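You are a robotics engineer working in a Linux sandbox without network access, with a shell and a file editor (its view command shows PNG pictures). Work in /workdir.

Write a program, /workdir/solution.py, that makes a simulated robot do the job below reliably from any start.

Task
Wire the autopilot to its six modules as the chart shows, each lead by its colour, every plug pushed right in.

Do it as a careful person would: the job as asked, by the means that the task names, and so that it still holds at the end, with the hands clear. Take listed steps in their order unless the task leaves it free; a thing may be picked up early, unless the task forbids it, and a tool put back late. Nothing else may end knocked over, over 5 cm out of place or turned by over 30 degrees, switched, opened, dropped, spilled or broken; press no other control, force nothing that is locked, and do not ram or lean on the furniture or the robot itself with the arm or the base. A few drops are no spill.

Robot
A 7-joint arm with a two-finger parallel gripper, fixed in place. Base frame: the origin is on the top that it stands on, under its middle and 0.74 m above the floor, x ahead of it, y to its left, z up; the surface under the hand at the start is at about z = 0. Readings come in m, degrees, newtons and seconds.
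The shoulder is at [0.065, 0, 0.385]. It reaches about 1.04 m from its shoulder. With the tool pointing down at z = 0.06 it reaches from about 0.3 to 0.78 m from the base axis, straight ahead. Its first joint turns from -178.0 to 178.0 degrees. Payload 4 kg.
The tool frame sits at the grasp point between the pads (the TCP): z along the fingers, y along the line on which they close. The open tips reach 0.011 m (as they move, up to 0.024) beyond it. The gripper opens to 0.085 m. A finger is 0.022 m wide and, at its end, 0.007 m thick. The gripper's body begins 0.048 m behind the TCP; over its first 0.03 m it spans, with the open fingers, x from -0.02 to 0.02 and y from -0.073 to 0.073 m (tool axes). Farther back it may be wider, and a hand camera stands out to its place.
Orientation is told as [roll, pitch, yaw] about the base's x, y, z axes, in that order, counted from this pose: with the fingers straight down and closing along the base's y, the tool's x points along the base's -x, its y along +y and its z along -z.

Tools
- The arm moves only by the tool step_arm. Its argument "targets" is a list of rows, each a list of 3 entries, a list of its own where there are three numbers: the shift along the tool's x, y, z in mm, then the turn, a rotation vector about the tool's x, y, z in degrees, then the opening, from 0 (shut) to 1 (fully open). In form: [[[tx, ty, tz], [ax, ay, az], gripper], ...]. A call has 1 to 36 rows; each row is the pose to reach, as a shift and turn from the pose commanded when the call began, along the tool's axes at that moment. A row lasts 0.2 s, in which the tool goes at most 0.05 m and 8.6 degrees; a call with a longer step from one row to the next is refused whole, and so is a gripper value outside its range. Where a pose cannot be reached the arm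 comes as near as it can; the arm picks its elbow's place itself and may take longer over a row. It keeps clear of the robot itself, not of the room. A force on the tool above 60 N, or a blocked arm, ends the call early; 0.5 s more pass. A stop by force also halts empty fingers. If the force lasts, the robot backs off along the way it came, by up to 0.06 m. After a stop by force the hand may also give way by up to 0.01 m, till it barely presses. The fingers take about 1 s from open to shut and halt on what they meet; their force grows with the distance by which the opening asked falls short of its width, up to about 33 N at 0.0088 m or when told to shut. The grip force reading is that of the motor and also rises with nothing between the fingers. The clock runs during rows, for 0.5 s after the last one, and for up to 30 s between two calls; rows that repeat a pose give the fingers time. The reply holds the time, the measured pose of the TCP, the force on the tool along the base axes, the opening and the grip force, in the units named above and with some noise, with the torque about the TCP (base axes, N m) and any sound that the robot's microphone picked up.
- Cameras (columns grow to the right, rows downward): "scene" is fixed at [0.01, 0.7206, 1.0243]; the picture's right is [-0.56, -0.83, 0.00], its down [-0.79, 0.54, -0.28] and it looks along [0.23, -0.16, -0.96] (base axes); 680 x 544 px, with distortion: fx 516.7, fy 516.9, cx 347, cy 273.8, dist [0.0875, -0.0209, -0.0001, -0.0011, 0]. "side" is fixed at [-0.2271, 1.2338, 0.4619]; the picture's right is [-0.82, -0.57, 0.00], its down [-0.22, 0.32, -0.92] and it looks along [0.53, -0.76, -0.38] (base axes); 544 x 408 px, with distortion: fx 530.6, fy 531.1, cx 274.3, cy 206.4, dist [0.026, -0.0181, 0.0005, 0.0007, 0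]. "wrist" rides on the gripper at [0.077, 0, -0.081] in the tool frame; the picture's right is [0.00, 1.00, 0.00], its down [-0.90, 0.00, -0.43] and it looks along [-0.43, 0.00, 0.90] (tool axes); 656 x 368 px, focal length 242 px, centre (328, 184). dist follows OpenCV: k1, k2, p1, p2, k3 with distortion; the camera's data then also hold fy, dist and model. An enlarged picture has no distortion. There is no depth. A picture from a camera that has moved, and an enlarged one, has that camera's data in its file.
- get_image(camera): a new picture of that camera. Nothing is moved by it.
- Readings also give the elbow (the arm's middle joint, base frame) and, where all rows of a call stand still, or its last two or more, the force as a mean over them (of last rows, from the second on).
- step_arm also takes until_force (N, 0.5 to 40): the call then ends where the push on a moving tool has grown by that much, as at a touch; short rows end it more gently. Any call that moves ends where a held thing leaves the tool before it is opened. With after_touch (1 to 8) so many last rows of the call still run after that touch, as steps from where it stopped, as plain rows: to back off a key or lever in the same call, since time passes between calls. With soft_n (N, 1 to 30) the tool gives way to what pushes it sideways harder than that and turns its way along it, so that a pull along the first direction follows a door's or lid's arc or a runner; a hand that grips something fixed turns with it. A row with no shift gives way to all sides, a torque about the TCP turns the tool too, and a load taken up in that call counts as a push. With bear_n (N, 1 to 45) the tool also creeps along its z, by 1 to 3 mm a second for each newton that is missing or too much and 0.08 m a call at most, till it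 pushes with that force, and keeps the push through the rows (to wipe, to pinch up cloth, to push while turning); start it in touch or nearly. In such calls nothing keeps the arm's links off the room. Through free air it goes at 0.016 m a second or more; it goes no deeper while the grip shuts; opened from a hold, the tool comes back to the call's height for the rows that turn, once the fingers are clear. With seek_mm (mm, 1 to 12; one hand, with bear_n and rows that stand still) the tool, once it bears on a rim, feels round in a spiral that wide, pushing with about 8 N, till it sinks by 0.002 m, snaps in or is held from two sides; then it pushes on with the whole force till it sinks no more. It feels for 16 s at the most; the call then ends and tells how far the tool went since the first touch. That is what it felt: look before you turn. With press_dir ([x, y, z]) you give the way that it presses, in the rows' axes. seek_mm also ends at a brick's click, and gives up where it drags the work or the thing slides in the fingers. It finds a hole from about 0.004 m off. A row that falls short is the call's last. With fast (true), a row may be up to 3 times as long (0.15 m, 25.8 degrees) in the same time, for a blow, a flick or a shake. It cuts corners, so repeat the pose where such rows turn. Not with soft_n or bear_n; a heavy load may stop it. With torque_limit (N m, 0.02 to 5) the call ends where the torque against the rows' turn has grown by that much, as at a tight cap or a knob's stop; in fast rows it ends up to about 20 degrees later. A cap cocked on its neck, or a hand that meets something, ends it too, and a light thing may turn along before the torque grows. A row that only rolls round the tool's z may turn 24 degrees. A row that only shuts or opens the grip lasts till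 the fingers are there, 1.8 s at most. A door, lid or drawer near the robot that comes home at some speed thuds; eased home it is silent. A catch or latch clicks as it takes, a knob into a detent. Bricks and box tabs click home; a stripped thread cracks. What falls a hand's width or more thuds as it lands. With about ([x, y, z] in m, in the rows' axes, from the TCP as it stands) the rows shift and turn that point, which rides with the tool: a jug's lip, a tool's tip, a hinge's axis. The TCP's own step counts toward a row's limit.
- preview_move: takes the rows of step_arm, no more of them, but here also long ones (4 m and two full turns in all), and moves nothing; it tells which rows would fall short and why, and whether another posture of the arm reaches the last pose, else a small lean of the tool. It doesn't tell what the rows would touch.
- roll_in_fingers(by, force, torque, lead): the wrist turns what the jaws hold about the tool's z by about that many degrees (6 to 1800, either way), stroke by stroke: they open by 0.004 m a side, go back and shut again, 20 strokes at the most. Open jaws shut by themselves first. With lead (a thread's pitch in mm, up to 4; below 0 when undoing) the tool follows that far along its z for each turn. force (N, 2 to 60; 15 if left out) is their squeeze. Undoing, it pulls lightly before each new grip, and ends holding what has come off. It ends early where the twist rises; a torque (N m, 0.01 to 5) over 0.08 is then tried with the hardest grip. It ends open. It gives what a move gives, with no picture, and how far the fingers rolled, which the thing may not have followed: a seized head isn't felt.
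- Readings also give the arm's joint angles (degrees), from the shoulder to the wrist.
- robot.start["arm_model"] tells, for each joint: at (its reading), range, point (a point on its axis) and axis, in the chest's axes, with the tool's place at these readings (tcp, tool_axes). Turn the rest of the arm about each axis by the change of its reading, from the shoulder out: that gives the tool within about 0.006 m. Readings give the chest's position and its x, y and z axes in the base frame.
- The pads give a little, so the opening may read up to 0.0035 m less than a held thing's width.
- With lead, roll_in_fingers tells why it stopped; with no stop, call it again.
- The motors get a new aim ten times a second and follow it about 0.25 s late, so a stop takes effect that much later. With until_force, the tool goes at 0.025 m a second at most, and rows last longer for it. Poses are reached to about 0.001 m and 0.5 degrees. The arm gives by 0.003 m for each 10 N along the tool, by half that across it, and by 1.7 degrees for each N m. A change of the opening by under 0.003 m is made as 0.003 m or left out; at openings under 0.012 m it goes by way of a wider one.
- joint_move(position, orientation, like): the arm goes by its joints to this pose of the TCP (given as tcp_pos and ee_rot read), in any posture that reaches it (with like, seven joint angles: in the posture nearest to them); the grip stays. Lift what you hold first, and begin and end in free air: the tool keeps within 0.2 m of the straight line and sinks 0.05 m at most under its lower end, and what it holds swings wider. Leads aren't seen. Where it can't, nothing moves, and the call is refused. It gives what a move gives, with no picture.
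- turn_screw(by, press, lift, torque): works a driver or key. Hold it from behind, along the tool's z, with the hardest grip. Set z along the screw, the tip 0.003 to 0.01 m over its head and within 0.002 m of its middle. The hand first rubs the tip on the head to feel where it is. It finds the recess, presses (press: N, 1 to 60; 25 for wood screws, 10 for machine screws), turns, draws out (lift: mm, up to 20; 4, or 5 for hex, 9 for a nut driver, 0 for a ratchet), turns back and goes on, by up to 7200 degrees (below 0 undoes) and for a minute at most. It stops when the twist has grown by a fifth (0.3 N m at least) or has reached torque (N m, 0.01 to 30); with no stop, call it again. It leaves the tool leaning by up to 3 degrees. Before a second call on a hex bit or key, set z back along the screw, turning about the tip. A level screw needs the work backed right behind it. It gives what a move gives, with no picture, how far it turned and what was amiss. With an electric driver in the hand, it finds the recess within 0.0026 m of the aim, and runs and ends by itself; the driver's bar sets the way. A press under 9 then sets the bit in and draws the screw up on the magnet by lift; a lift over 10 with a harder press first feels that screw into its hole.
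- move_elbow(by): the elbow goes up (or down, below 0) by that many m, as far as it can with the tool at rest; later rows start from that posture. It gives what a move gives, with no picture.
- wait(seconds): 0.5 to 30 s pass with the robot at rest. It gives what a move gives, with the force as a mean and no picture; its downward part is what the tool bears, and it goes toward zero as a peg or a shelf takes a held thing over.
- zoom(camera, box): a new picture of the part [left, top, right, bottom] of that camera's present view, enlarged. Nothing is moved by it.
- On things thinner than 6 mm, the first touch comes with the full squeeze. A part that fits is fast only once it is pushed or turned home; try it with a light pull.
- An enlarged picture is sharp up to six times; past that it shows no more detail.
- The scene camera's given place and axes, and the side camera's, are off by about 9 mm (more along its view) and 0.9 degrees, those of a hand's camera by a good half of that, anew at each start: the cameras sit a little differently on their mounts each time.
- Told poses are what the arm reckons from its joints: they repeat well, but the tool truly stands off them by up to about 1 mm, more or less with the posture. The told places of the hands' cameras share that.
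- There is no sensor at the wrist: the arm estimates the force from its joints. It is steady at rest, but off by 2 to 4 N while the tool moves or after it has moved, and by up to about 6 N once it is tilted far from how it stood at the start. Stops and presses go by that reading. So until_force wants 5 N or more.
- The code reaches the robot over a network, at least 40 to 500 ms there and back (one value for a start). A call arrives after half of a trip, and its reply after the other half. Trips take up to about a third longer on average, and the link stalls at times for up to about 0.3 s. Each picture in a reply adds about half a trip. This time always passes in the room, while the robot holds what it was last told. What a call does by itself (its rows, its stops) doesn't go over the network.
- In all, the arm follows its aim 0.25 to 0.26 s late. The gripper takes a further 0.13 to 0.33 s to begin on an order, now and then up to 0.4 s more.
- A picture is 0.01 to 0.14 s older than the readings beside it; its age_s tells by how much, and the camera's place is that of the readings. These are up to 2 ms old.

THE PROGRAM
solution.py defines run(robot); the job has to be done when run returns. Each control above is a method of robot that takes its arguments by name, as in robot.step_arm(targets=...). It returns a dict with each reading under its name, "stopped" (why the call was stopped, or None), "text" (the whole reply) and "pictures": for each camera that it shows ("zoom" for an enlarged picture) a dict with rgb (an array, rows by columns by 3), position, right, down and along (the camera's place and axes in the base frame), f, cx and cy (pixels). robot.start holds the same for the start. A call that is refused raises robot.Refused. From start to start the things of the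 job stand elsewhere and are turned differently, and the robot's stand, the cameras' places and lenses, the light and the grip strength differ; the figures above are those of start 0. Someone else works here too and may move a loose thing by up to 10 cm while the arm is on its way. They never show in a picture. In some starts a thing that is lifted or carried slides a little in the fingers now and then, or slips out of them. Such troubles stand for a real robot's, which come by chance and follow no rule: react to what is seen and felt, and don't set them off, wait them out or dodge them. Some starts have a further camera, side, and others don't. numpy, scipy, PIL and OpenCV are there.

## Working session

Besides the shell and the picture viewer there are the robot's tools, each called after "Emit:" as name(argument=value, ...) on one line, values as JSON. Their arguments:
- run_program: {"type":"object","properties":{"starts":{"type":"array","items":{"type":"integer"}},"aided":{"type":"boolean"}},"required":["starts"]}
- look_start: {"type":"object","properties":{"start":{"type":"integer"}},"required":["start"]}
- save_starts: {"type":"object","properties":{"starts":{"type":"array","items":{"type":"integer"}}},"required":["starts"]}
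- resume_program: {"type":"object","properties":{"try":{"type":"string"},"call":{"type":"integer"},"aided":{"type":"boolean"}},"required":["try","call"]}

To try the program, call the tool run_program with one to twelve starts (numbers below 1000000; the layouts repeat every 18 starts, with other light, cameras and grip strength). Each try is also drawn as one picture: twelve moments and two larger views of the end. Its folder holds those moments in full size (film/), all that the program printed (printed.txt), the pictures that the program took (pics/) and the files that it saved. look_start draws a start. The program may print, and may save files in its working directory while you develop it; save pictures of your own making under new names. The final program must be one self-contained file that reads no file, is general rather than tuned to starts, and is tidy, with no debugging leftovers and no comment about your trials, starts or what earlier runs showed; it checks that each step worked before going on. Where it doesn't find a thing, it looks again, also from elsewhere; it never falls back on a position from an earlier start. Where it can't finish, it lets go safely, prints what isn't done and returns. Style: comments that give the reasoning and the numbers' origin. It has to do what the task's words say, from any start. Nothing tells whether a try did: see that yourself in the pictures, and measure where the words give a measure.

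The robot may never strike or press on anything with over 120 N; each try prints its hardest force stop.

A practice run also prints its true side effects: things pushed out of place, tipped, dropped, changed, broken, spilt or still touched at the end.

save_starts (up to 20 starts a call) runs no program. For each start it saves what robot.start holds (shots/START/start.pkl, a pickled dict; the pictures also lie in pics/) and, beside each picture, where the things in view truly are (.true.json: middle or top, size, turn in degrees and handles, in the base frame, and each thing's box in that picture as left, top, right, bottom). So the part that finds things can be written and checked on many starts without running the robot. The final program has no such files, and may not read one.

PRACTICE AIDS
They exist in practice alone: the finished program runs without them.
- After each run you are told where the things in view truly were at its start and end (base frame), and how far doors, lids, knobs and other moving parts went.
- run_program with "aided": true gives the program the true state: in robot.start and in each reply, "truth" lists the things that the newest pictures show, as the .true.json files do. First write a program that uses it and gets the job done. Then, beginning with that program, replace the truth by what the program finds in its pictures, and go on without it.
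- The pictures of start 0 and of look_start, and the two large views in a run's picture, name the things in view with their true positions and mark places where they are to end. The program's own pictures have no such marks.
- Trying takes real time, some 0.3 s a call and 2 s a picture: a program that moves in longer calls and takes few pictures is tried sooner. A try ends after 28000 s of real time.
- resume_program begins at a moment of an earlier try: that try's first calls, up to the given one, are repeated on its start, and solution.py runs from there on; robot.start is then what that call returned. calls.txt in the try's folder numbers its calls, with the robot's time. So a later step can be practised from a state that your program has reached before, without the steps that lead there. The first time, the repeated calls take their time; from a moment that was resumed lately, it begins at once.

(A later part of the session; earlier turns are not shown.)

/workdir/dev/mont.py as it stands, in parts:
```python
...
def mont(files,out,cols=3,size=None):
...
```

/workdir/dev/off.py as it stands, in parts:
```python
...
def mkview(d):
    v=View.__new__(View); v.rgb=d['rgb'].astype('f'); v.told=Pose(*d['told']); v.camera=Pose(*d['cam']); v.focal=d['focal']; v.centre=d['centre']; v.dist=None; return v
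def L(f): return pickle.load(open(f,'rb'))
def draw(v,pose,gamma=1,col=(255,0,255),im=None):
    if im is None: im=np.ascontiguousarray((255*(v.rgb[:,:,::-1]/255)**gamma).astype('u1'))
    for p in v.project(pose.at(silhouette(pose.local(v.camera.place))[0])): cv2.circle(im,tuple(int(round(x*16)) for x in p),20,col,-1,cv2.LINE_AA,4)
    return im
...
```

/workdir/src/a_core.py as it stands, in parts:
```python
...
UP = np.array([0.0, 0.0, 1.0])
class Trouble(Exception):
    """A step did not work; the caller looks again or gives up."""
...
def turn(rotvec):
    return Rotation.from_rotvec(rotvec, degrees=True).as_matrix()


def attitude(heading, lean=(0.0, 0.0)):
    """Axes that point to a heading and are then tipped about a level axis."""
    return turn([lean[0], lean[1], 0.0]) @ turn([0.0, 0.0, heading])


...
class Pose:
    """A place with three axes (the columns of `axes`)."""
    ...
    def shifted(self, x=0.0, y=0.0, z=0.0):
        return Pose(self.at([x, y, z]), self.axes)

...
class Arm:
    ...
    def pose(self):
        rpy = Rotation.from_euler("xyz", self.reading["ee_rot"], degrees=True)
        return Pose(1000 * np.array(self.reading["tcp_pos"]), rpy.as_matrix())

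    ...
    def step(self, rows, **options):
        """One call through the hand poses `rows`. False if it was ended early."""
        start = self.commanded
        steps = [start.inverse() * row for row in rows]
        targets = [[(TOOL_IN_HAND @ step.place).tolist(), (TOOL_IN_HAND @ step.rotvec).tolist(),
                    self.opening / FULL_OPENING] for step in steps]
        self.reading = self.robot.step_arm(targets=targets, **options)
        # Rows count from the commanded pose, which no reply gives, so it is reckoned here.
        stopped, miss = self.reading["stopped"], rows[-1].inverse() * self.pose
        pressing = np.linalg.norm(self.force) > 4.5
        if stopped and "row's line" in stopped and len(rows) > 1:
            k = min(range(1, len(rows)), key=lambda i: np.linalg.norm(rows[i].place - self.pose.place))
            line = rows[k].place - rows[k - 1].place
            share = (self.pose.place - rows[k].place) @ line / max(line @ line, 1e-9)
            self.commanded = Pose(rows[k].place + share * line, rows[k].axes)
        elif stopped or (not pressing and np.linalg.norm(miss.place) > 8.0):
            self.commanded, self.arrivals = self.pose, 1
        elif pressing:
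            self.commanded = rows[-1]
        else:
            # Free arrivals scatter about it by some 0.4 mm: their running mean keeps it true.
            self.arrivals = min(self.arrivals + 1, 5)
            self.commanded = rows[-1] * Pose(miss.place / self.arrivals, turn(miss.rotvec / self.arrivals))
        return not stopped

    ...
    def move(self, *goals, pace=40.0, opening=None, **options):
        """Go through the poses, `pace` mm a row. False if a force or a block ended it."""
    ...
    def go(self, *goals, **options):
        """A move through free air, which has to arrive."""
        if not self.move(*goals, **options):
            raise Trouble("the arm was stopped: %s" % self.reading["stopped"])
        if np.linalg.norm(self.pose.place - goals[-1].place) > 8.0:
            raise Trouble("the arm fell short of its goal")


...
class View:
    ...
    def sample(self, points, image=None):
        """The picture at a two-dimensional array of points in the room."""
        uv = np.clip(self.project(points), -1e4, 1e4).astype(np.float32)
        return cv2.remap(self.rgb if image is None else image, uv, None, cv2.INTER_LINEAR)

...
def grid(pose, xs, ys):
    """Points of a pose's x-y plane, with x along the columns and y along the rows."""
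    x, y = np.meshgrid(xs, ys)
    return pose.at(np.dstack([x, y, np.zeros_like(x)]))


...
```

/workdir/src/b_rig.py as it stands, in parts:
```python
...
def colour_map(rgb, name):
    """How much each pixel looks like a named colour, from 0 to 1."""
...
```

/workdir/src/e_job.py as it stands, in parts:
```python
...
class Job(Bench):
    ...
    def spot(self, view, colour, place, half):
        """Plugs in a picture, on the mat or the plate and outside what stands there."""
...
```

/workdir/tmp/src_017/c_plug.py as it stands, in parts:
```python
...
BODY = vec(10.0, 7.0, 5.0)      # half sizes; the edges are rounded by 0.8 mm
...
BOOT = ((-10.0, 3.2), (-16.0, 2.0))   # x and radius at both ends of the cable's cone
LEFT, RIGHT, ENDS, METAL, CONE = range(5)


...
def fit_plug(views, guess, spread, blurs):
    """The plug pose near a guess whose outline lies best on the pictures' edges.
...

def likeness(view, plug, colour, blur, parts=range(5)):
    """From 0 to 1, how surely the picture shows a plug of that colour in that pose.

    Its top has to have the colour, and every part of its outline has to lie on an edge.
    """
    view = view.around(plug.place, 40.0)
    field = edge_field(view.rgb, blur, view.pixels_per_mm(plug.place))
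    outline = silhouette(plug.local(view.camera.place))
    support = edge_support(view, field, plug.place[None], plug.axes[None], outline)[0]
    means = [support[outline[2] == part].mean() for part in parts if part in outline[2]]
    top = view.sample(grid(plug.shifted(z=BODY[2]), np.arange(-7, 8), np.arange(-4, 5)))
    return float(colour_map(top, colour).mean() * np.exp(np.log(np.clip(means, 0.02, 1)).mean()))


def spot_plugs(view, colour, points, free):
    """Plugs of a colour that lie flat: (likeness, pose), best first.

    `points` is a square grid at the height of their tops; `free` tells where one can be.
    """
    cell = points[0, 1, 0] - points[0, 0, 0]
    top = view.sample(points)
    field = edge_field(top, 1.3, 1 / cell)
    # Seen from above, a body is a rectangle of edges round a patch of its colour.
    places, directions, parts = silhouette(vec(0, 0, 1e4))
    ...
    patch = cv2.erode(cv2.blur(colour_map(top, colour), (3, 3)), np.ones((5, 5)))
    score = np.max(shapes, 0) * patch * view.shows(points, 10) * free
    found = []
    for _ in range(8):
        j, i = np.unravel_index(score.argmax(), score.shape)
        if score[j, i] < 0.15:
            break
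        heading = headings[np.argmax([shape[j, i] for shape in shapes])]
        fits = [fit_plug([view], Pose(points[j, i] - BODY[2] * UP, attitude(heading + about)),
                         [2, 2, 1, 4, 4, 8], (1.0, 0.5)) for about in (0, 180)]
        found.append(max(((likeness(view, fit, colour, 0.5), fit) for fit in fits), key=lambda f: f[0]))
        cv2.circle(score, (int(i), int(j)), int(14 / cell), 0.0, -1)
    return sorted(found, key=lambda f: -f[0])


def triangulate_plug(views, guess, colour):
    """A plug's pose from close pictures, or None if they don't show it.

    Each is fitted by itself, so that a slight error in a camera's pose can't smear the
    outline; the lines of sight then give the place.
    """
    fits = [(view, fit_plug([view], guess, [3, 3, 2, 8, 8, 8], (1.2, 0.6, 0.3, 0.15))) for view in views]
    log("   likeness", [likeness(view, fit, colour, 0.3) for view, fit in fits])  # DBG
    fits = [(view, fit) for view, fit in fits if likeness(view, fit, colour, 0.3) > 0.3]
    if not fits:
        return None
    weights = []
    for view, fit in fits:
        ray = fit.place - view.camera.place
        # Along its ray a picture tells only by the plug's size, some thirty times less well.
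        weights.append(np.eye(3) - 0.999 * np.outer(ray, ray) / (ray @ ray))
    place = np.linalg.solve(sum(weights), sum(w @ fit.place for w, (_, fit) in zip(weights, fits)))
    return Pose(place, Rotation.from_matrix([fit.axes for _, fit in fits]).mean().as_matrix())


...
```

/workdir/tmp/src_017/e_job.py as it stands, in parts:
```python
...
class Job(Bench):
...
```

```bash
cd /workdir; cat src/e_job.py | tail -n +331; cat tmp/t11.py; cat tmp/t12.py; ps aux | grep python | head
```

```text
                arm.move(low, pace=5.0, until_force=12)
            arm.move(arm.commanded.raised(TABLE_Z + TIP - LOW), pace=4.0, until_force=5)
        self.let_go()

    # ---- carrying and plugging

    def bring_lead(self, name):
        """Carry a whole lead so that its far end comes to lie on the free mat behind the plate."""
        here, socket = self.arm.pose, self.socket(name)
        # To the socket's inner side neither fingers nor cable hide it from the camera.
        end = socket.shifted(-7 - self.held.place[0], 24 * inward(name), 80)
        # Moving back over the lead while rising peels it off without dragging it.
        self.arm.go(*(self.above(here.at([-back, 0, 0]), here.heading, height)
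                      for back, height in ((5, 40), (30, 110), (90, 200), (130, HANGING))), pace=30.0)
        # The far plug is set down and then drawn forward, which topples it flat. The slant
        # keeps it on the mat, which is too short for the lead straight behind a port.
        line = Pose(end.place, attitude(end.heading - 20 * inward(name)))
        path = [self.above(line.at([-back, 0, 0]), line.heading, height)
                for back, height in ((170, HANGING), (170, 225), (120, 185), (60, 135), (18, 95))]
        self.arm.go(path[0], pace=30.0)
        self.arm.go(*path[1:], end, pace=14.0)

    def bring_end(self, name, other):
        """Carry the free end of a lead so that the slack ends up behind the plug."""
        here, socket, anchor = self.arm.pose, self.socket(name), self.socket(other).at([-20, 0, 0])
        # Of the 212 mm of cable, the more is to spare, the longer the straight run-up.
        spare = 200.0 - np.linalg.norm(socket.at([-20, 0, 0]) - anchor)
        run_up = socket.at([-NOSE_TIP - 25.0 - 0.6 * spare, 0, 0])
        x, _, z = self.held.place
        self.arm.go(self.above(here.place + 0.03 * (anchor - here.place), here.heading, 25.0),
                    self.above(here.place + 0.08 * (anchor - here.place), here.heading, LOW),
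                    self.above(here.place + 0.4 * (run_up - here.place), socket.heading, LOW),
                    self.above(run_up, socket.heading, LOW),
                    # From here the camera sees the socket just beyond the nose.
                    socket.shifted(-NOSE_TIP - 34.0 - x, 0, 22.0 - z), pace=18.0)

    def check_grip(self):
        """Look how the plug sits in the fingers now."""
        view = self.eye.zoom((self.arm.pose * self.held).at([3, 0, 0]), 70)
        hand = self.eye.hand(view)
        plug, support = fit_held_plug(view, hand * self.held)
        now = hand.inverse() * plug
        log("held", "w", self.arm.width, pr(self.held), "->", pr(now), support)  # DBG
        dump("held", view=vd(view), hand=pd(hand), held=pd(self.held), plug=pd(plug))  # DBG
        if self.arm.width < 12.0:
            raise Trouble("the plug has slipped out")
        roll, pitch, _ = now.rotvec
        # Farther back, or pitched more, the fingers would meet the socket before the plug is home.
        if not 1.5 < now.place[0] < 11.0 or abs(pitch) > 10.0:
            raise Trouble("the plug has slid in the fingers")
        # Smaller angles than these are within the picture's error.
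        self.held = Pose(now.place, turn([roll * (abs(roll) > 5.0), pitch * (abs(pitch) > 4.5), 0.0]))

    def check_socket(self, name):
        """Look where the socket is now: the plate is loose, and creeps under the pushes."""
        here = self.arm.commanded
        for aside in (0.0, 8.0, -8.0):
            if aside:
                self.arm.go(here.shifted(y=aside))
            view = self.eye.zoom(self.socket(name).place, 110)
            shifts = {other: view.on_level(pixel, self.level) - self.socket(other).place
                      for other, pixel in sightings(view, self.rig, 7.0).items()}
            dump("aim", view=vd(view), name=name, rig=pd(self.rig))  # DBG
            log("   shifts", name, {k: (v @ self.socket(name).axes)[:2] for k, v in shifts.items()})  # DBG
            if shifts:
                shift = shifts.get(name, np.median(list(shifts.values()), 0))
                self.rig = Pose(self.rig.place + shift, self.rig.axes)
                return True
        return False

    def push(self, name, feel):
        """Push the plug towards a socket, ease off again, and tell whether it clicked.

        The latch takes about 11 N, and the plate slides from about 25 N. With `feel` the
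        hand first searches round for the hole.
        """
        arm, way = self.arm, self.socket(name).axes[:, 0]
        if feel:
            arm.step([arm.commanded] * 3, bear_n=16, seek_mm=5,
                     press_dir=(TOOL_IN_HAND @ (way @ arm.commanded.axes)).tolist())
        else:
            # Starting afresh from where the socket has led the hand takes off the side load.
            here = arm.pose
            arm.move(Pose(here.place + (7.0 + GIVE * 20) * way, here.axes), pace=1.5, until_force=20)
        clicked, load = arm.heard("snap"), -arm.force @ way
        if load > 5.0:
            arm.step([Pose(arm.commanded.place - GIVE * (load - 3.0) * way, arm.commanded.axes)])
        log("push", name, feel, clicked, self.socket(name).local((arm.pose * self.held).at([NOSE_TIP, 0, 0])), arm.force @ self.socket(name).axes, arm.width)  # DBG
        return clicked

    def depth(self, name):
        """How far the held plug's nose is in a socket; home is 7 mm."""
        return self.socket(name).local((self.arm.pose * self.held).at([NOSE_TIP, 0, 0]))[0]

    def insert(self, name):
        arm, socket = self.arm, self.socket(name)

        def hand(depth, pitch=0.0):
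            nose = socket * Pose([depth, 0, 0], turn([0, pitch, 0]))
            return arm.within_reach(nose.shifted(-NOSE_TIP) * self.held.inverse(), self.held.place)

        if not self.begun(name, arm.pose * self.held):
            height = min(arm.pose.place[2] - hand(0).place[2], 40.0)
            arm.go(hand(-9).raised(height * 0.7), hand(-5).raised(5), pace=12.0)
        # The push tips the hand nose down by about a degree, so it starts that much up.
        for pitch in (-1.0, -4.0, 2.0):
            if not self.begun(name, arm.pose * self.held):
                arm.go(hand(-3, pitch), pace=4.0)
            if self.push(name, True) or self.depth(name) > 1.5 and self.push(name, False):
                return
            if arm.width < 12.0:
                raise Trouble("the plug has slipped out")
            # Drawing back is also the light pull that tells a plug which has latched unheard.
            here = arm.pose
            back = Pose(here.place - (self.depth(name) + 4.0) * socket.axes[:, 0], here.axes)
            if not arm.move(back, pace=1.5, until_force=8) and self.depth(name) > 5.0:
                arm.go(here)
                return
        arm.go(hand(-9), pace=4.0)
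        raise Trouble("the plug does not click into " + name)

    def connect(self, name, other, trust_rig):
        """Put a plug into one socket; `other` is the one for the lead's other end."""
        colour, alone = self.wiring[name], other not in self.seated
        plug = self.locate(colour, 2 if alone else 1)
        # Leaning by more than this, the fingers no longer lie flat on a plug's sides.
        too_far = (plug.inverse() * self.arm.within_reach(plug * GRIP.inverse(), GRIP.place)).tilt > 12.0
        if self.begun(name, plug):
            self.pick(plug)
        elif (self.misses(plug) + too_far) % 2:
            # Where one way of gripping fails, the other is tried next.
            self.pinch(plug)
            if alone:
                self.bring_lead(name)
            raise Trouble("the plug lies awkwardly, so it is laid elsewhere first")
        else:
            self.pick(plug)
            if alone:
                self.bring_lead(name)
            else:
                self.bring_end(name, other)
            self.check_grip()
            if not self.check_socket(name) and not trust_rig:
                raise Trouble("the socket is not to be seen")
        self.insert(name)
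        self.seated.add(name)
        self.let_go()
        if alone:
            self.lying[colour] = self.parking(colour)

    def wire(self, name, other):
        for attempt in range(6):
            if name in self.seated:
                break
            try:
                # After a mishap the rig has just been found again, so a hidden socket is no bar.
                self.connect(name, other, trust_rig=attempt > 0)
            except (Trouble, self.robot.Refused) as trouble:
                print("%s: %s" % (name, trouble))
                log("TROUBLE", name, trouble)  # DBG
                self.put_down(self.wiring[name], other not in self.seated)
                self.find_rig()
                dump("trouble", view=vd(self.eye.look()), name=name, rig=pd(self.rig))  # DBG
        return name in self.seated

    def leads(self):
        """Pairs of port and module. Those far apart come first: their cables lie flat and
        out of the way, while near pairs leave a wide loop on the plate."""
        pairs = [(port, module) for port in PORTS for module in MODULES
                 if self.wiring[port] == self.wiring[module]]
        return sorted(pairs, key=lambda pair: -np.linalg.norm(SOCKETS[pair[0]].place - SOCKETS[pair[1]].place))

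    def inspect(self):
        """Look at the plugs again; any that is no longer home counts as loose."""
        self.travel(self.over_rig(10, 0, 200.0))
        doubtful = []
        for row in (PORTS, list(MODULES)[:3], list(MODULES)[3:]):
            view = self.eye.zoom(np.mean([self.home(name).place for name in row], 0), 280)
            dump("inspect", view=vd(view), rig=pd(self.rig), wiring=self.wiring)  # DBG
            fits = {name: fit_plug([view], self.home(name), [2.5, 1.5, 0.3, 1, 1, 1], (1.0, 0.5))
                    for name in row if name in self.seated}
            depths = {name: self.home(name).local(fit.place)[0] for name, fit in fits.items()}
            log("inspect", {name: [depths[name], likeness(view, fit, self.wiring[name], 0.5, (LEFT, RIGHT, ENDS))] for name, fit in fits.items()})  # DBG
            # A picture's own error is common to its plugs, so each is compared with the rest.
            doubtful += [name for name, fit in fits.items()
                         if depths[name] < np.median([0.0, *depths.values()]) - 2.0
                         or likeness(view, fit, self.wiring[name], 0.5, (LEFT, RIGHT, ENDS)) < 0.15]
        for name in doubtful:
            colour, home = self.wiring[name], self.home(name)
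            plug = self.measure(colour, home)
            if plug is None:
                # It is either hidden by cables or gone; then its socket shows empty.
                self.travel(self.above(home.place, home.heading, 80.0))
                if find_socket(self.eye.zoom(home.place, 110), self.socket(name), 7.0) is not None:
                    self.seated.remove(name)
            elif home.local(plug.place)[0] < -2.0:
                self.seated.remove(name)
                self.lying[colour] = plug
            log("doubtful", name, plug and home.local(plug.place), name in self.seated)  # DBG


def run(robot):
    job = Job(robot)
    hook(job)  # DBG
    try:
        job.find_rig()
        job.wiring = job.read_wiring()
        for _ in range(3):
            for port, module in job.leads():
                if job.wire(port, module):
                    job.wire(module, port)
            job.inspect()
            if len(job.seated) == len(SOCKETS):
                break
        job.travel(job.over_rig(10, 0, 200.0))
    except (Trouble, robot.Refused) as trouble:
        print("Giving up:", trouble)
        job.let_go()
    missing = [name for name in SOCKETS if name not in job.seated]
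    print("Not plugged in: " + ", ".join(missing) if missing else "All twelve plugs are home.")
exec(open('dev/off.py').read())
np.set_printoptions(precision=1)
def log(*a): pass
def upright(p):
    return p if p.axes[2,2]>=0 else Pose(p.place,p.axes*[1,-1,-1])
def tri2(views,guess,colour):
    best=(0,None,None)
    for roll in (0,90,45,-45):
        rough=fit_plug(views,guess*Pose([0,0,0],turn([roll,0,0])),[3,3,4,12,10,8],(1.5,0.8))
        fits=[fit_plug([v],rough,[1.5,1.5,1.5,5,5,5],(0.6,0.3,0.15)) for v in views]
        lk=[likeness(v,f,colour,0.3) for v,f in zip(views,fits)]
        if np.mean(lk)>best[0]: best=(np.mean(lk),lk,fits)
        if min(lk)>0.5: break
    if best[1] is None: return None,[0,0]
    fits=list(zip(views,best[2]))
    W=[]
    for view,fit in fits:
        ray=fit.place-view.camera.place; W.append(np.eye(3)-0.999*np.outer(ray,ray)/(ray@ray))
    place=np.linalg.solve(sum(W),sum(w@f.place for w,(_,f) in zip(W,fits)))
    return upright(Pose(place,Rotation.from_matrix([f.axes for _,f in fits]).mean().as_matrix())),best[1]
out=[]
for f in sorted(glob.glob('runs/019_start*/d*_plug.pkl')):
    d=L(f); vs=[mkview(v) for v in d['views']]; g=Pose(*d['guess']); old=Pose(*d['plug']); t0=time.time()
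    p,lk=tri2(vs,g,d['colour'])
    out.append((f,d['t'],d['colour'],None if np.allclose(old.place,g.place) else (old.place,old.axes),p and (p.place,p.axes),lk,time.time()-t0))
pickle.dump(out,open('tmp/tri.pkl','wb'))
exec(open('dev/off.py').read())
np.set_printoptions(precision=1)
out=L('tmp/tri.pkl'); same=[]; 
for f,t,c,old,p,lk,dt in out:
    if old and p:
        e=pr(Pose(*old).inverse()*Pose(*p))
        if np.linalg.norm(e[:3])<1 and np.linalg.norm(e[3:])<5: same.append([*e,min(lk),dt]); continue
    if old is None and max(lk)<0.1: continue
    print(f[9:-9],int(t),c,np.round(lk,2).tolist(),'old',old and (round(old[0][2]),round(Pose(*old).tilt)),'new',p and (round(p[0][2]),round(Pose(*p).tilt)))
same=np.array(same); np.set_printoptions(precision=2); print(len(same),same.mean(0),same.std(0),np.sort(same[:,6])[:12])
agent     5439  0.0  0.0   4320  2656 ?        S    12:20   0:00 grep python
```

```bash
cat /tmp/bash_jobs.1000/10f94c3bc981/stdout | tail -80; cat /tmp/bash_jobs.1000/10f94c3bc981/stderr | tail
```

```text
start19/d227 1618 purple [0.66, 0.63] old (12, 5) new (17, 90)
start19/d237 1679 yellow [0.6, 0.45] old None new (24, 90)
start19/d245 1728 yellow [0.57, 0.44] old None new (25, 90)
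start19/d254 1776 yellow [0.58, 0.44] old None new (25, 90)
start19/d269 1863 yellow [0.59, 0.44] old None new (25, 90)
start19/d277 1911 yellow [0.59, 0.4] old None new (25, 90)
start19/d284 1955 purple [0.68, 0.65] old (14, 1) new (17, 90)
start19/d290 1995 purple [0.68, 0.66] old (12, 5) new (17, 90)
start19/d296 2031 purple [0.65, 0.65] old (13, 5) new (17, 90)
start19/d302 2069 purple [0.66, 0.51] old (14, 1) new (16, 88)
start19/d306 2101 purple [0.66, 0.52] old (14, 1) new (16, 88)
start19/d312 2139 purple [0.66, 0.64] old (13, 5) new (16, 90)
start19/d318 2175 green [0.2, 0.25] old (30, 1) new (31, 89)
start19/d323 2206 yellow [0.62, 0.46] old (24, 10) new (25, 90)
start19/d329 2244 yellow [0.52, 0.08] old None new (23, 87)
start19/d338 2296 yellow [0.52, 0.07] old None new (23, 88)
start19/d347 2347 yellow [0.62, 0.61] old None new (31, 87)
start19/d356 2398 yellow [0.6, 0.61] old None new (31, 87)
start19/d365 2450 yellow [0.5, 0.06] old None new (23, 88)
start19/d372 2495 purple [0.67, 0.65] old (13, 4) new (16, 90)
start19/d376 2528 purple [0.65, 0.65] old (12, 4) new (16, 90)
start19/d380 2559 purple [0.67, 0.66] old (12, 4) new (16, 90)
start19/d384 2593 purple [0.67, 0.66] old (12, 4) new (16, 90)
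start19/d388 2624 purple [0.68, 0.68] old (12, 4) new (16, 90)
start19/d392 2657 purple [0.64, 0.65] old (12, 5) new (16, 90)
start20/d044 404 yellow [0.64, 0.64] old (24, 9) new (26, 54)
start20/d060 478 yellow [0.55, 0.57] old None new (25, 88)
start20/d069 516 yellow [0.52, 0.56] old None new (26, 88)
start20/d113 735 white [0.63, 0.46] old (21, 0) new (22, 0)
start20/d141 1044 purple [0.56, 0.61] old (30, 12) new (29, 10)
start20/d167 1225 yellow [0.57, 0.53] old None new (25, 90)
start20/d176 1270 yellow [0.59, 0.52] old None new (24, 89)
start20/d185 1313 yellow [0.55, 0.53] old (22, 16) new (25, 90)
start20/d191 1347 yellow [0.56, 0.56] old (22, 15) new (25, 90)
start20/d197 1381 yellow [0.57, 0.48] old None new (25, 90)
start20/d213 1467 purple [0.16, 0.24] old (13, 15) new (14, 4)
start20/d219 1496 purple [0.62, 0.64] old (13, 1) new (16, 88)
start20/d225 1526 purple [0.61, 0.64] old (13, 1) new (17, 87)
start20/d231 1557 purple [0.61, 0.66] old (12, 4) new (16, 88)
start20/d235 1579 purple [0.18, 0.3] old (13, 15) new (14, 7)
start20/d239 1602 purple [0.64, 0.63] old (14, 3) new (17, 86)
start20/d258 1691 yellow [0.57, 0.45] old None new (26, 90)
start20/d267 1734 yellow [0.56, 0.44] old None new (25, 90)
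start20/d277 1779 yellow [0.55, 0.46] old None new (25, 90)
start20/d286 1823 yellow [0.56, 0.45] old None new (26, 90)
start20/d295 1869 yellow [0.56, 0.45] old None new (25, 90)
start20/d302 1908 purple [0.68, 0.64] old (15, 3) new (17, 85)
start20/d306 1937 purple [0.67, 0.63] old (12, 4) new (18, 86)
start20/d310 1963 purple [0.68, 0.63] old (13, 3) new (17, 85)
start20/d316 1995 purple [0.63, 0.65] old (12, 3) new (17, 88)
start20/d320 2023 purple [0.67, 0.64] old (12, 4) new (16, 86)
start20/d324 2047 purple [0.19, 0.37] old (12, 15) new (14, 2)
start23/d038 405 yellow [0.65, 0.64] old (24, 9) new (27, 50)
start23/d042 431 yellow [0.61, 0.51] old (23, 8) new (26, 72)
start23/d047 476 yellow [0.74, 0.78] old (16, 9) new (17, 26)
start23/d056 595 white [0.11, 0.05] old None new (30, 70)
start23/d063 619 white [0.15, 0.2] old None new (22, 55)
start23/d083 816 red [0.65, 0.69] old (23, 12) new (24, 14)
start26/d048 536 yellow [0.65, 0.7] old (23, 15) new (25, 29)
start26/d082 819 red [0.7, 0.59] old (22, 17) new (24, 16)
start26/d094 951 purple [0.61, 0.55] old (25, 11) new (30, 66)
start26/d098 977 purple [0.66, 0.6] old (24, 11) new (28, 64)
start27/d038 383 yellow [0.71, 0.66] old (25, 8) new (27, 55)
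start27/d068 519 yellow [0.64, 0.55] old (23, 14) new (25, 86)
start27/d085 707 white [0.17, 0.05] old None new (31, 62)
start27/d092 732 white [0.36, 0.2] old (22, 16) new (26, 75)
start28/d040 397 yellow [0.66, 0.66] old (24, 15) new (26, 49)
start28/d044 421 yellow [0.21, 0.24] old None new (26, 72)
start28/d047 434 yellow [0.2, 0.67] old None new (26, 73)
start28/d053 460 yellow [0.52, 0.63] old None new (26, 73)
start28/d057 475 yellow [0.16, 0.25] old None new (26, 72)
start28/d065 502 yellow [0.54, 0.65] old (22, 9) new (26, 73)
start28/d067 533 yellow [0.7, 0.71] old (26, 11) new (14, 6)
start28/d074 587 yellow [0.72, 0.73] old (27, 9) new (14, 5)
start28/d083 688 white [0.25, 0.09] old None new (22, 43)
start28/d088 707 white [0.28, 0.15] old (22, 14) new (20, 22)
start28/d113 896 red [0.7, 0.72] old (23, 18) new (24, 19)
start28/d125 1049 purple [0.56, 0.5] old None new (29, 57)
start28/d128 1070 purple [0.53, 0.5] old None new (29, 57)
95 [-0.02 -0.    0.02  0.01  0.27 -0.06  0.62  1.29] [0.09 0.05 0.14 0.74 0.78 0.38 0.12 0.99] [0.18 0.32 0.33 0.33 0.33 0.33 0.34 0.35 0.38 0.43 0.47 0.5 ]

real	11m0.747s
user	10m10.480s
sys	0m47.722s
```

```bash
cd /workdir; cat dev/dbg.py dev/model.py dev/e6.py dev/off.py dev/vt.py build.sh
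```

```text
import pickle as _pk
_J=[None,0]
_LF=open('log.txt','w'); _CF=open('moves.txt','w')
def hook(job):
    _J[0]=job
    arm=job.arm; step=arm.step
    def logged(shifts,**o):
        p=arm.pose; t0=arm.reading['time_s']; ok=step(shifts,**o); r=arm.reading
        print('%6.1f %4.1fs %2d rows'%(r['time_s'],r['time_s']-t0,len(shifts)),'miss',arm.pose.place-shifts[-1].place,'at',arm.pose.place,'h %.1f t %.1f'%(arm.pose.heading,arm.pose.tilt),'F',arm.force,'w %.1f'%arm.width,'q',np.round(r['joint angles']).astype(int),r.get('heard',''),r['stopped'] or '',*[l for l in r['text'].split('\n') if not l.startswith(('time_s','tcp_pos','ee_rot','contact_f','wrist_t','grip_w','finger_f','joint a','elbow','chest','mean f','joints allow','heard'))],file=_CF,flush=True)
        return ok
    arm.step=logged
def _f(a):
    if isinstance(a,(float,np.floating)): return '%.2f'%a
    if isinstance(a,(list,tuple)): return '['+', '.join(_f(x) for x in a)+']'
    if isinstance(a,dict): return '{'+', '.join(k+':'+_f(x) for k,x in a.items())+'}'
    return str(a)
def log(*a):
    r=_J[0].arm.reading
    print('%6.1f'%r['time_s'],*[_f(x) for x in a],file=_LF,flush=True)
def dump(name,/,**k):
    _J[1]+=1
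    k['q']=_J[0].arm.reading['joint angles']; k['t']=_J[0].arm.reading['time_s']
    _pk.dump(k,open('d%03d_%s.pkl'%(_J[1],name),'wb'))
def vd(view):
    return dict(rgb=view.rgb.astype(np.uint8),told=(view.told.place,view.told.axes),cam=(view.camera.place,view.camera.axes),focal=view.focal,centre=view.centre)
def pd(p): return (p.place,p.axes)
def pr(p): return np.r_[p.place,Rotation.from_matrix(p.axes).as_rotvec(degrees=True)]
np.set_printoptions(precision=1,suppress=True,linewidth=200)
MODEL={'point':[[0.06, 0.0, -0.1283], [0.0654, -0.0005, 0.0], [0.0797, 0.0919, 0.1886], [0.0814, 0.1843, 0.3777], [0.0525, 0.357, 0.2645], [0.0409, 0.445, 0.2067], [0.0408, 0.4451, 0.0393]],'tcp': [0.0408, 0.4452, -0.1028]}
def resumed(robot,rig,error,opening):
    robot.start.setdefault('arm_model',MODEL)
    robot.start['pictures']=robot.get_image(camera='wrist')['pictures']
    job=Job(robot); hook(job); job.rig=job.bench=rig; job.eye.error=np.array(error,float); job.arm.opening=opening
    return job
def run(robot):
    job=resumed(robot,Pose([283.1,508.6,30.7],attitude(2.2)),[-0.2,-2.6,1.2,0.4,0.2,-0.1],22)
    job.level=30.7; job.chart=job.rig.shifted(188,-16,-27.8); job.calibrated=True
    arm=job.arm
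    plug=job.measure('red',job.rig*Pose([-116.7,319.6,-17],attitude(180)))
    def pic(n): dump('x',view=vd(job.eye.zoom(arm.pose.at([5,0,-20]),90)),name=n,hand=pd(arm.pose))
    for k in range(3):
        about=vec(22,0,-20)
        hand=arm.within_reach(Pose(plug.place,attitude(plug.heading)).shifted(*-about),about-[22,0,0])
        ground=plug.place[2]-abs(plug.axes[2])@BODY
        lowest=min(hand.at([x,y*12,-TIP])[2] for x in (-11,11) for y in (-1,1))
        hand=hand.shifted(z=ground-lowest)
        arm.go(hand.shifted(z=50),hand.shifted(z=22),opening=14.0,pace=25.0)
        arm.move(hand,pace=4.0); print('down',pr(hand.inverse()*arm.pose),hand.tilt,arm.force); pic('down')
        w=arm.grip(0); print('w',w,pr(hand.inverse()*arm.pose),arm.force); pic('shut')
        here=arm.pose
        to=here.place+job.rig.axes@vec(0,-115 if k!=1 else 115,0)
        arm.go(here.shifted(z=15),job.above(to,here.heading,25),pace=15); pic('carried')
        print(arm.move(job.above(to,here.heading,MAT_Z+TIP),pace=4,until_force=5),arm.width)
        job.let_go()
        job.lying['red']=arm.pose.shifted(22,0,-20)
        plug=job.locate('red',1); print(pr(job.rig.inverse()*plug))
    arm.grip(0); dump('x',view=vd(job.eye.zoom(arm.pose.at([-11,0,-15]),50)),name='fingers',hand=pd(arm.pose))
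import pickle,json,time,sys,glob
sys.path.insert(0,'/workdir/dev'); from mont import mont
exec(''.join(open(f).read() for f in sorted(glob.glob('/workdir/src/[a-z]_*.py'))))
np.set_printoptions(precision=2,suppress=True,linewidth=200)
def mkview(d):
    v=View.__new__(View); v.rgb=d['rgb'].astype('f'); v.told=Pose(*d['told']); v.camera=Pose(*d['cam']); v.focal=d['focal']; v.centre=d['centre']; v.dist=None; return v
def L(f): return pickle.load(open(f,'rb'))
def draw(v,pose,gamma=1,col=(255,0,255),im=None):
    if im is None: im=np.ascontiguousarray((255*(v.rgb[:,:,::-1]/255)**gamma).astype('u1'))
    for p in v.project(pose.at(silhouette(pose.local(v.camera.place))[0])): cv2.circle(im,tuple(int(round(x*16)) for x in p),20,col,-1,cv2.LINE_AA,4)
    return im
def pr(p): return np.r_[p.place,Rotation.from_matrix(p.axes).as_rotvec(degrees=True)]
def truerig(s):
    t={}
    for f in glob.glob(f'shots/{s}/pics/*.true.json'):
        for o in json.load(open(f))['things']: t[o['name']]=o
    for a,b in (('blue','yellow'),('red','green'),('purple','white')):
        if a+' signal lead' in t and b+' signal lead' in t:
            A,B=(1000*np.array(t[c+' signal lead']['centre']) for c in (a,b))
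            return Pose([*((A+B)/2)[:2],30.6],attitude(bearing(A-B)-90))
# vt.py run t0 t1 [kinds]: montage of the dumps in a time span
exec(open('/workdir/dev/off.py').read())
ims=[]
for spec in sys.argv[1:]:
  run,t0,t1,*kinds=spec.split(':')
  for f in sorted(glob.glob(f'/workdir/runs/{run}/d*.pkl')):
    if kinds and not any(k in f.split('/')[-1] for k in kinds): continue
    d=L(f)
    if not float(t0)<=d['t']<=float(t1): continue
    for x in (d['views'] if 'views' in d else [d['view']]):
        v=mkview(x); im=np.ascontiguousarray((255*(v.rgb[:,:,::-1]/255)**0.7).astype('u1'))
        if 'plug' in d: draw(v,Pose(*d['plug']),im=im)
        cv2.putText(im,f.split('runs/')[-1][:-4]+' t%.0f '%d['t']+str(d.get('name','')),(4,20),0,.7,(255,0,255),2)
        ims.append(cv2.resize(im,(492,276),interpolation=cv2.INTER_AREA))
mont(ims,'/workdir/tmp/m.png',3); print(len(ims))
#!/bin/bash
cd /workdir
if [ "$1" = final ]; then cat src/[a-z]_*.py | grep -v '# DBG$' > solution.py; else cat src/[a-z]_*.py dev/dbg.py "$@" > solution.py; fi
python3 -m py_compile solution.py && python3 -m pyflakes solution.py 2>/dev/null; wc -l solution.py
```

```bash
cd /workdir; cat > tmp/t13.py <<'EOF'
exec(open('dev/off.py').read())
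out={f:(old,p) for f,t,c,old,p,lk,dt in L('tmp/tri.pkl')}
ims=[]
for k in ['start20/d044','start23/d038','start28/d040','start26/d094','start23/d047','start27/d092']:
    f='runs/019_'+k+'_plug.pkl'; d=L(f)
    for v in d['views']:
        v=mkview(v); im=draw(v,Pose(*out[f][1]),0.7)
        cv2.putText(im,k,(4,20),0,.7,(255,0,255),2)
        ims.append(cv2.resize(im,(492,276),interpolation=cv2.INTER_AREA))
mont(ims,'tmp/m.png',4)
EOF
python3 tmp/t13.py
```

```text
(no output)
```

View /workdir/tmp/m.png

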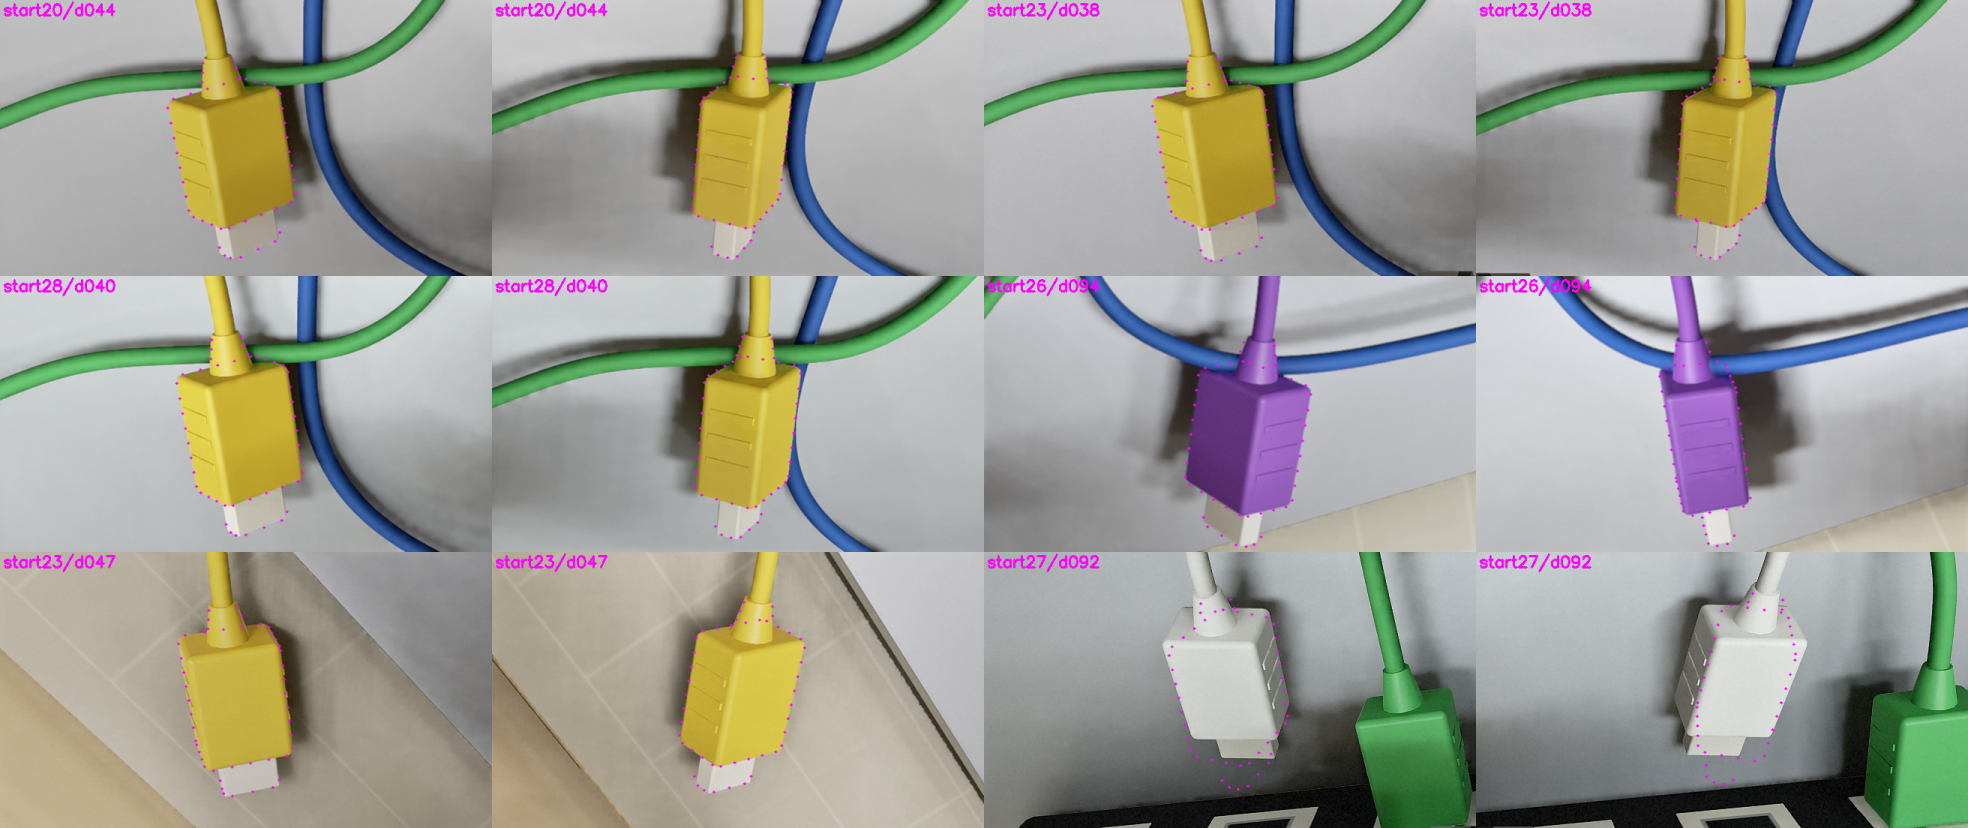

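```bash
cd /workdir && cp -r src tmp/src_019b && python3 - <<'EOF'
import re
def sub(f,a,b):
    s=open(f).read(); assert s.count(a)==1,(f,a,s.count(a)); open(f,'w').write(s.replace(a,b))
f='src/a_core.py'
sub(f,'''        elif stopped or (not pressing and np.linalg.norm(miss.place) > 8.0):
            self.commanded, self.arrivals = self.pose, 1
        elif pressing:
            self.commanded = rows[-1]
        else:
            # Free arrivals scatter about it by some 0.4 mm: their running mean keeps it true.
            self.arrivals = min(self.arrivals + 1, 5)
''','''        elif stopped or "bear_n" in options:
            self.commanded, self.arrivals = self.pose, 0
        elif np.linalg.norm(self.force) > 4.5:
            self.commanded = rows[-1]
        else:
            # Free arrivals scatter about it by some 0.4 mm and 0.2 degrees: their running
            # mean keeps it true, and starts afresh after one that is far out.
            near = np.linalg.norm(miss.place) < 2.0 and np.linalg.norm(miss.rotvec) < 1.2
            self.arrivals = min(self.arrivals + 1, 5) if near else 1
''')
sub(f,'''        pressing = np.linalg.norm(self.force) > 4.5
''','')
sub(f,'''        if not self.move(*goals, **options):
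            raise Trouble("the arm was stopped: %s" % self.reading["stopped"])
        if np.linalg.norm(self.pose.place - goals[-1].place) > 8.0:
            raise Trouble("the arm fell short of its goal")
''','''        for path, tolerance in ((goals, 2.5), (goals[-1:], 8.0)):
            if not self.move(*path, **options):
                raise Trouble("the arm was stopped: %s" % self.reading["stopped"])
            if np.linalg.norm(self.pose.place - goals[-1].place) < tolerance:
                return
        raise Trouble("the arm fell short of its goal")
''')
f='src/c_plug.py'
sub(f,'''    Its top has to have the colour, and every''','''    Its body has to have the colour, and every''')
sub(f,'''    top = view.sample(grid(plug.shifted(z=BODY[2]), np.arange(-7, 8), np.arange(-4, 5)))
    return float(colour_map(top, colour)''','''    body = view.sample(grid(plug, np.arange(-7, 8), np.arange(-4, 5)))
    return float(colour_map(body, colour)''')
sub(f,'''"""Plugs of a colour that lie flat: (likeness, pose), best first.''','''"""Plugs of a colour that lie flat or on a side: (likeness, pose), best first.''')
sub(f,'''        fits = [fit_plug([view], Pose(points[j, i] - BODY[2] * UP, attitude(heading + about)),
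                         [2, 2, 1, 4, 4, 8], (1.0, 0.5)) for about in (0, 180)]
        found.append(max(((likeness(view, fit, colour, 0.5), fit) for fit in fits), key=lambda f: f[0]))
''','''        fits = []
        for roll, depth in ((0, BODY[2]), (90, 2 * BODY[2] - BODY[1])):
            for about in (0, 180):
                guess = Pose(points[j, i] - depth * UP, attitude(heading + about) @ turn([roll, 0, 0]))
                fit = fit_plug([view], guess, [2, 2, 1.5, 6, 6, 6], (1.0, 0.5))
                fits.append((likeness(view, fit, colour, 0.5), fit))
            if max(f[0] for f in fits) > 0.4:
                break
        found.append(max(fits, key=lambda f: f[0]))
''')
s=open(f).read()
a=s.index('def triangulate_plug'); b=s.index('    weights = []')
s=s[:a]+'''def triangulate_plug(views, guess, colour, parts):
    """A plug's pose from close pictures, or None unless two of them show it.

    One outline fits several poses, so the pictures are first fitted together, from several
    starts. Then each is fitted by itself, so that a slight error in a camera's pose can't
    smear the outline, and the lines of sight give the place.
    """
    best, fits = 0.0, []
    for shift, roll in itertools.product((0, -7, 7), (0, 90, 45, -45)):
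        rough = fit_plug(views, guess * Pose([shift, 0, 0], turn([roll, 0, 0])), [3, 3, 4, 12, 10, 8], (1.5, 0.8))
        fine = [(view, fit_plug([view], rough, [1.5, 1.5, 1.5, 5, 5, 5], (0.6, 0.3, 0.15))) for view in views]
        scores = [likeness(view, fit, colour, 0.3, parts) for view, fit in fine]
        # A true fit scores 0.45 to 0.75 in each picture, a false one mostly under 0.25.
        second = sorted(scores)[-2]
        if second > best:
            best, fits = second, [pair for pair, score in zip(fine, scores) if score >= second]
        if best > 0.5:
            break
    log("   likeness", best, shift, roll)  # DBG
    if best < 0.3:
        return None
'''+s[b:]
s=s.replace('''    return Pose(place, Rotation.from_matrix([fit.axes for _, fit in fits]).mean().as_matrix())
''','''    axes = Rotation.from_matrix([fit.axes for _, fit in fits]).mean().as_matrix()
    # A plug is the same either way up.
    return Pose(place, axes if axes[2, 2] >= 0 else axes * [1, -1, -1])
''')
s=s.replace('LEFT, RIGHT, ENDS, METAL, CONE = range(5)\n','WHOLE = LEFT, RIGHT, ENDS, METAL, CONE = range(5)   # the parts of its outline\nSHELL = LEFT, RIGHT, ENDS\n')
s=s.replace('parts=range(5)','parts=WHOLE')
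open(f,'w').write(s)
EOF
cat > tmp/t14.py <<'EOF'
exec(open('dev/off.py').read())
np.set_printoptions(precision=1)
def log(*a): print(*a,end=' ')
ims=[]
for k in ['start27/d092','start27/d085','start23/d056','start23/d063','start28/d083','start28/d088','start28/d044','start19/d329','start20/d213']:
    f='runs/019_'+k+'_plug.pkl'; d=L(f); vs=[mkview(v) for v in d['views']]; t0=time.time()
    p=triangulate_plug(vs,Pose(*d['guess']),d['colour'],WHOLE); print(k,p and (p.place[2],p.tilt),time.time()-t0)
    for v in vs:
        im=draw(v,p or Pose(*d['guess']),0.7,(255,0,255) if p else (0,0,255))
        cv2.putText(im,k,(4,20),0,.7,(255,0,255),2)
        ims.append(cv2.resize(im,(328,184),interpolation=cv2.INTER_AREA))
mont(ims,'tmp/m.png',6)
EOF
python3 tmp/t14.py
```

```text
   likeness 0.5192039834363275 -7 0 start27/d092 (np.float64(24.15136664187385), 16.547023656658904) 4.119180679321289
   likeness 0.04948740042782175 7 -45 start27/d085 None 10.800281524658203
   likeness 0.07018073078665707 7 -45 start23/d056 None 10.44950556755066
   likeness 0.19678719587525384 7 -45 start23/d063 None 11.043473243713379
   likeness 0.10814022527133917 7 -45 start28/d083 None 12.051644802093506
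   likeness 0.24572182856352545 7 -45 start28/d088 None 11.977755069732666
   likeness 0.21509545555994014 7 -45 start28/d044 None 12.289669275283813
   likeness 0.19661415379496247 7 -45 start19/d329 None 12.44305968284607
   likeness 0.21155484156645046 7 -45 start20/d213 None 11.458757638931274
```

View /workdir/tmp/m.png

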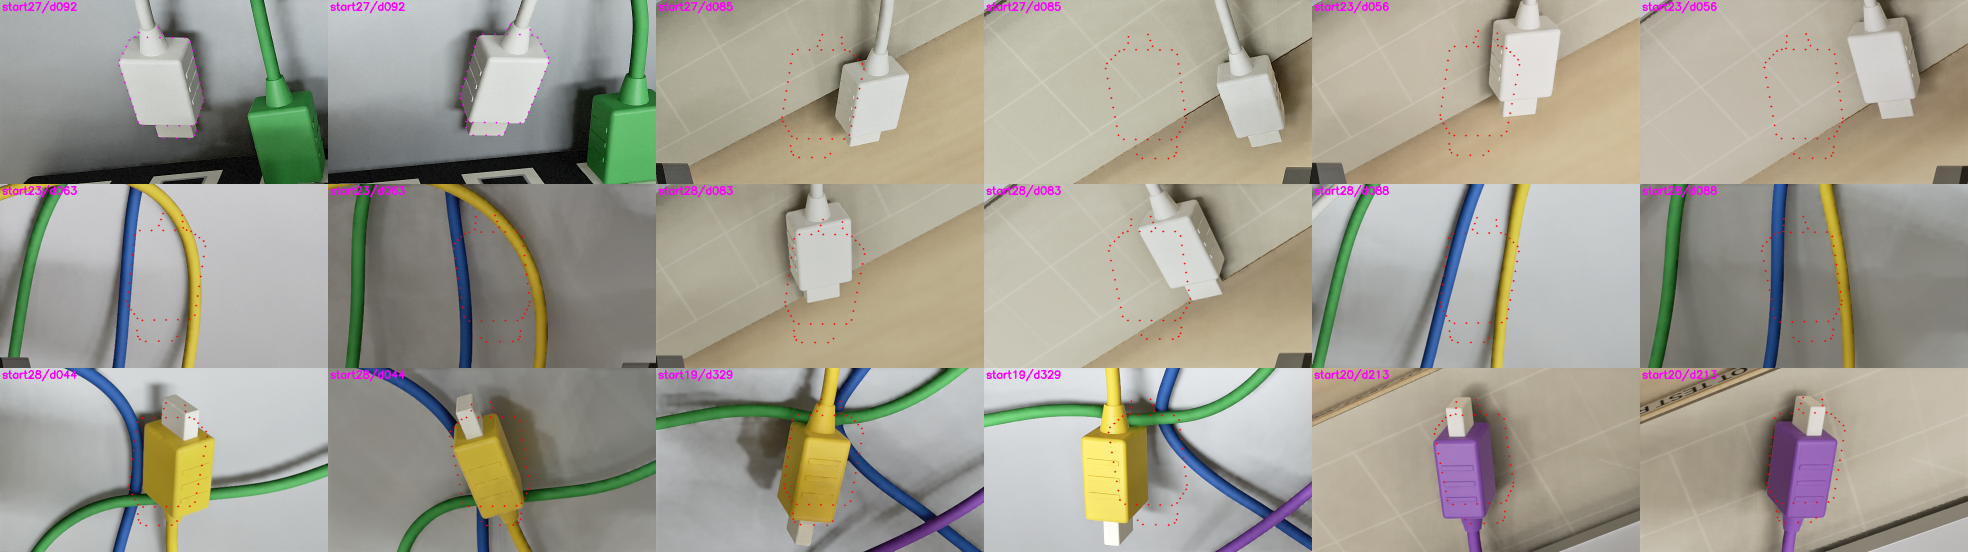

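```bash
cd /workdir && cat > tmp/t15.py <<'EOF'
exec(open('dev/off.py').read())
np.set_printoptions(precision=1)
def log(*a): pass
def dump(*a,**k): pass
vd=pd=lambda x:x
def job_of(d):
    j=Job.__new__(Job); j.rig=Pose(*d['rig']); j.chart=Pose(*d['chart']); j.seated=d['seated']; j.level=j.rig.place[2]; return j
ims=[]
for k in sys.argv[1:]:
    s,n=k.split('/d'); n=int(n)
    while not glob.glob('runs/%s/d%03d_spot.pkl'%(s,n)): n-=1
    d=L('runs/%s/d%03d_spot.pkl'%(s,n)); v=mkview(d['view']); t0=time.time()
    found=job_of(d).spot(v,d['colour'],d['place'],d['half']); print(k,n,d['half'],[(round(s,2),round(p.tilt)) for s,p in found],round(time.time()-t0,1))
    im=None
    for i,(sc,p) in enumerate(found[:3]): im=draw(v,p,0.7,[(255,0,255),(0,0,255),(255,0,0)][i],im)
    if im is None: im=np.ascontiguousarray(v.rgb[:,:,::-1].astype('u1'))
    cv2.putText(im,k,(4,20),0,.7,(255,0,255),2); ims.append(im)
mont(ims,'tmp/m.png',3)
EOF
python3 tmp/t15.py 019_start27/d085 019_start23/d056 019_start23/d063 019_start28/d083 019_start28/d088 019_start28/d044 019_start19/d329 019_start20/d213 019_start27/d092
```

```text
019_start27/d085 80 75.0 [(0.59, 2), (0.09, 9), (0.07, 2), (0.06, 1), (0.05, 1), (0.05, 3), (0.05, 89), (0.04, 0)] 2.9
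019_start23/d056 52 75.0 [(0.55, 7), (0.07, 9), (0.06, 1), (0.05, 4), (0.04, 1), (0.04, 0), (0.03, 92), (0.03, 92)] 2.7
019_start23/d063 62 75.0 [(0.3, 94), (0.27, 5), (0.23, 90), (0.22, 3), (0.12, 92), (0.1, 88), (0.08, 4), (0.05, 90)] 3.3
019_start28/d083 79 75.0 [(0.55, 6), (0.09, 8), (0.09, 9), (0.08, 90), (0.05, 90), (0.04, 1), (0.04, 90), (0.04, 91)] 2.9
019_start28/d088 87 75.0 [(0.26, 2), (0.24, 1), (0.11, 5), (0.07, 93), (0.05, 91), (0.04, 90), (0.04, 90), (0.02, 0)] 2.5
019_start28/d044 43 75.0 [(0.29, 91)] 0.5
019_start19/d329 328 75.0 [(0.63, 92)] 0.5
019_start20/d213 212 75.0 [(0.65, 95)] 0.4
019_start27/d092 91 75.0 [(0.66, 16), (0.19, 3), (0.15, 90), (0.11, 87), (0.1, 7), (0.07, 91), (0.06, 92), (0.04, 91)] 2.7
```

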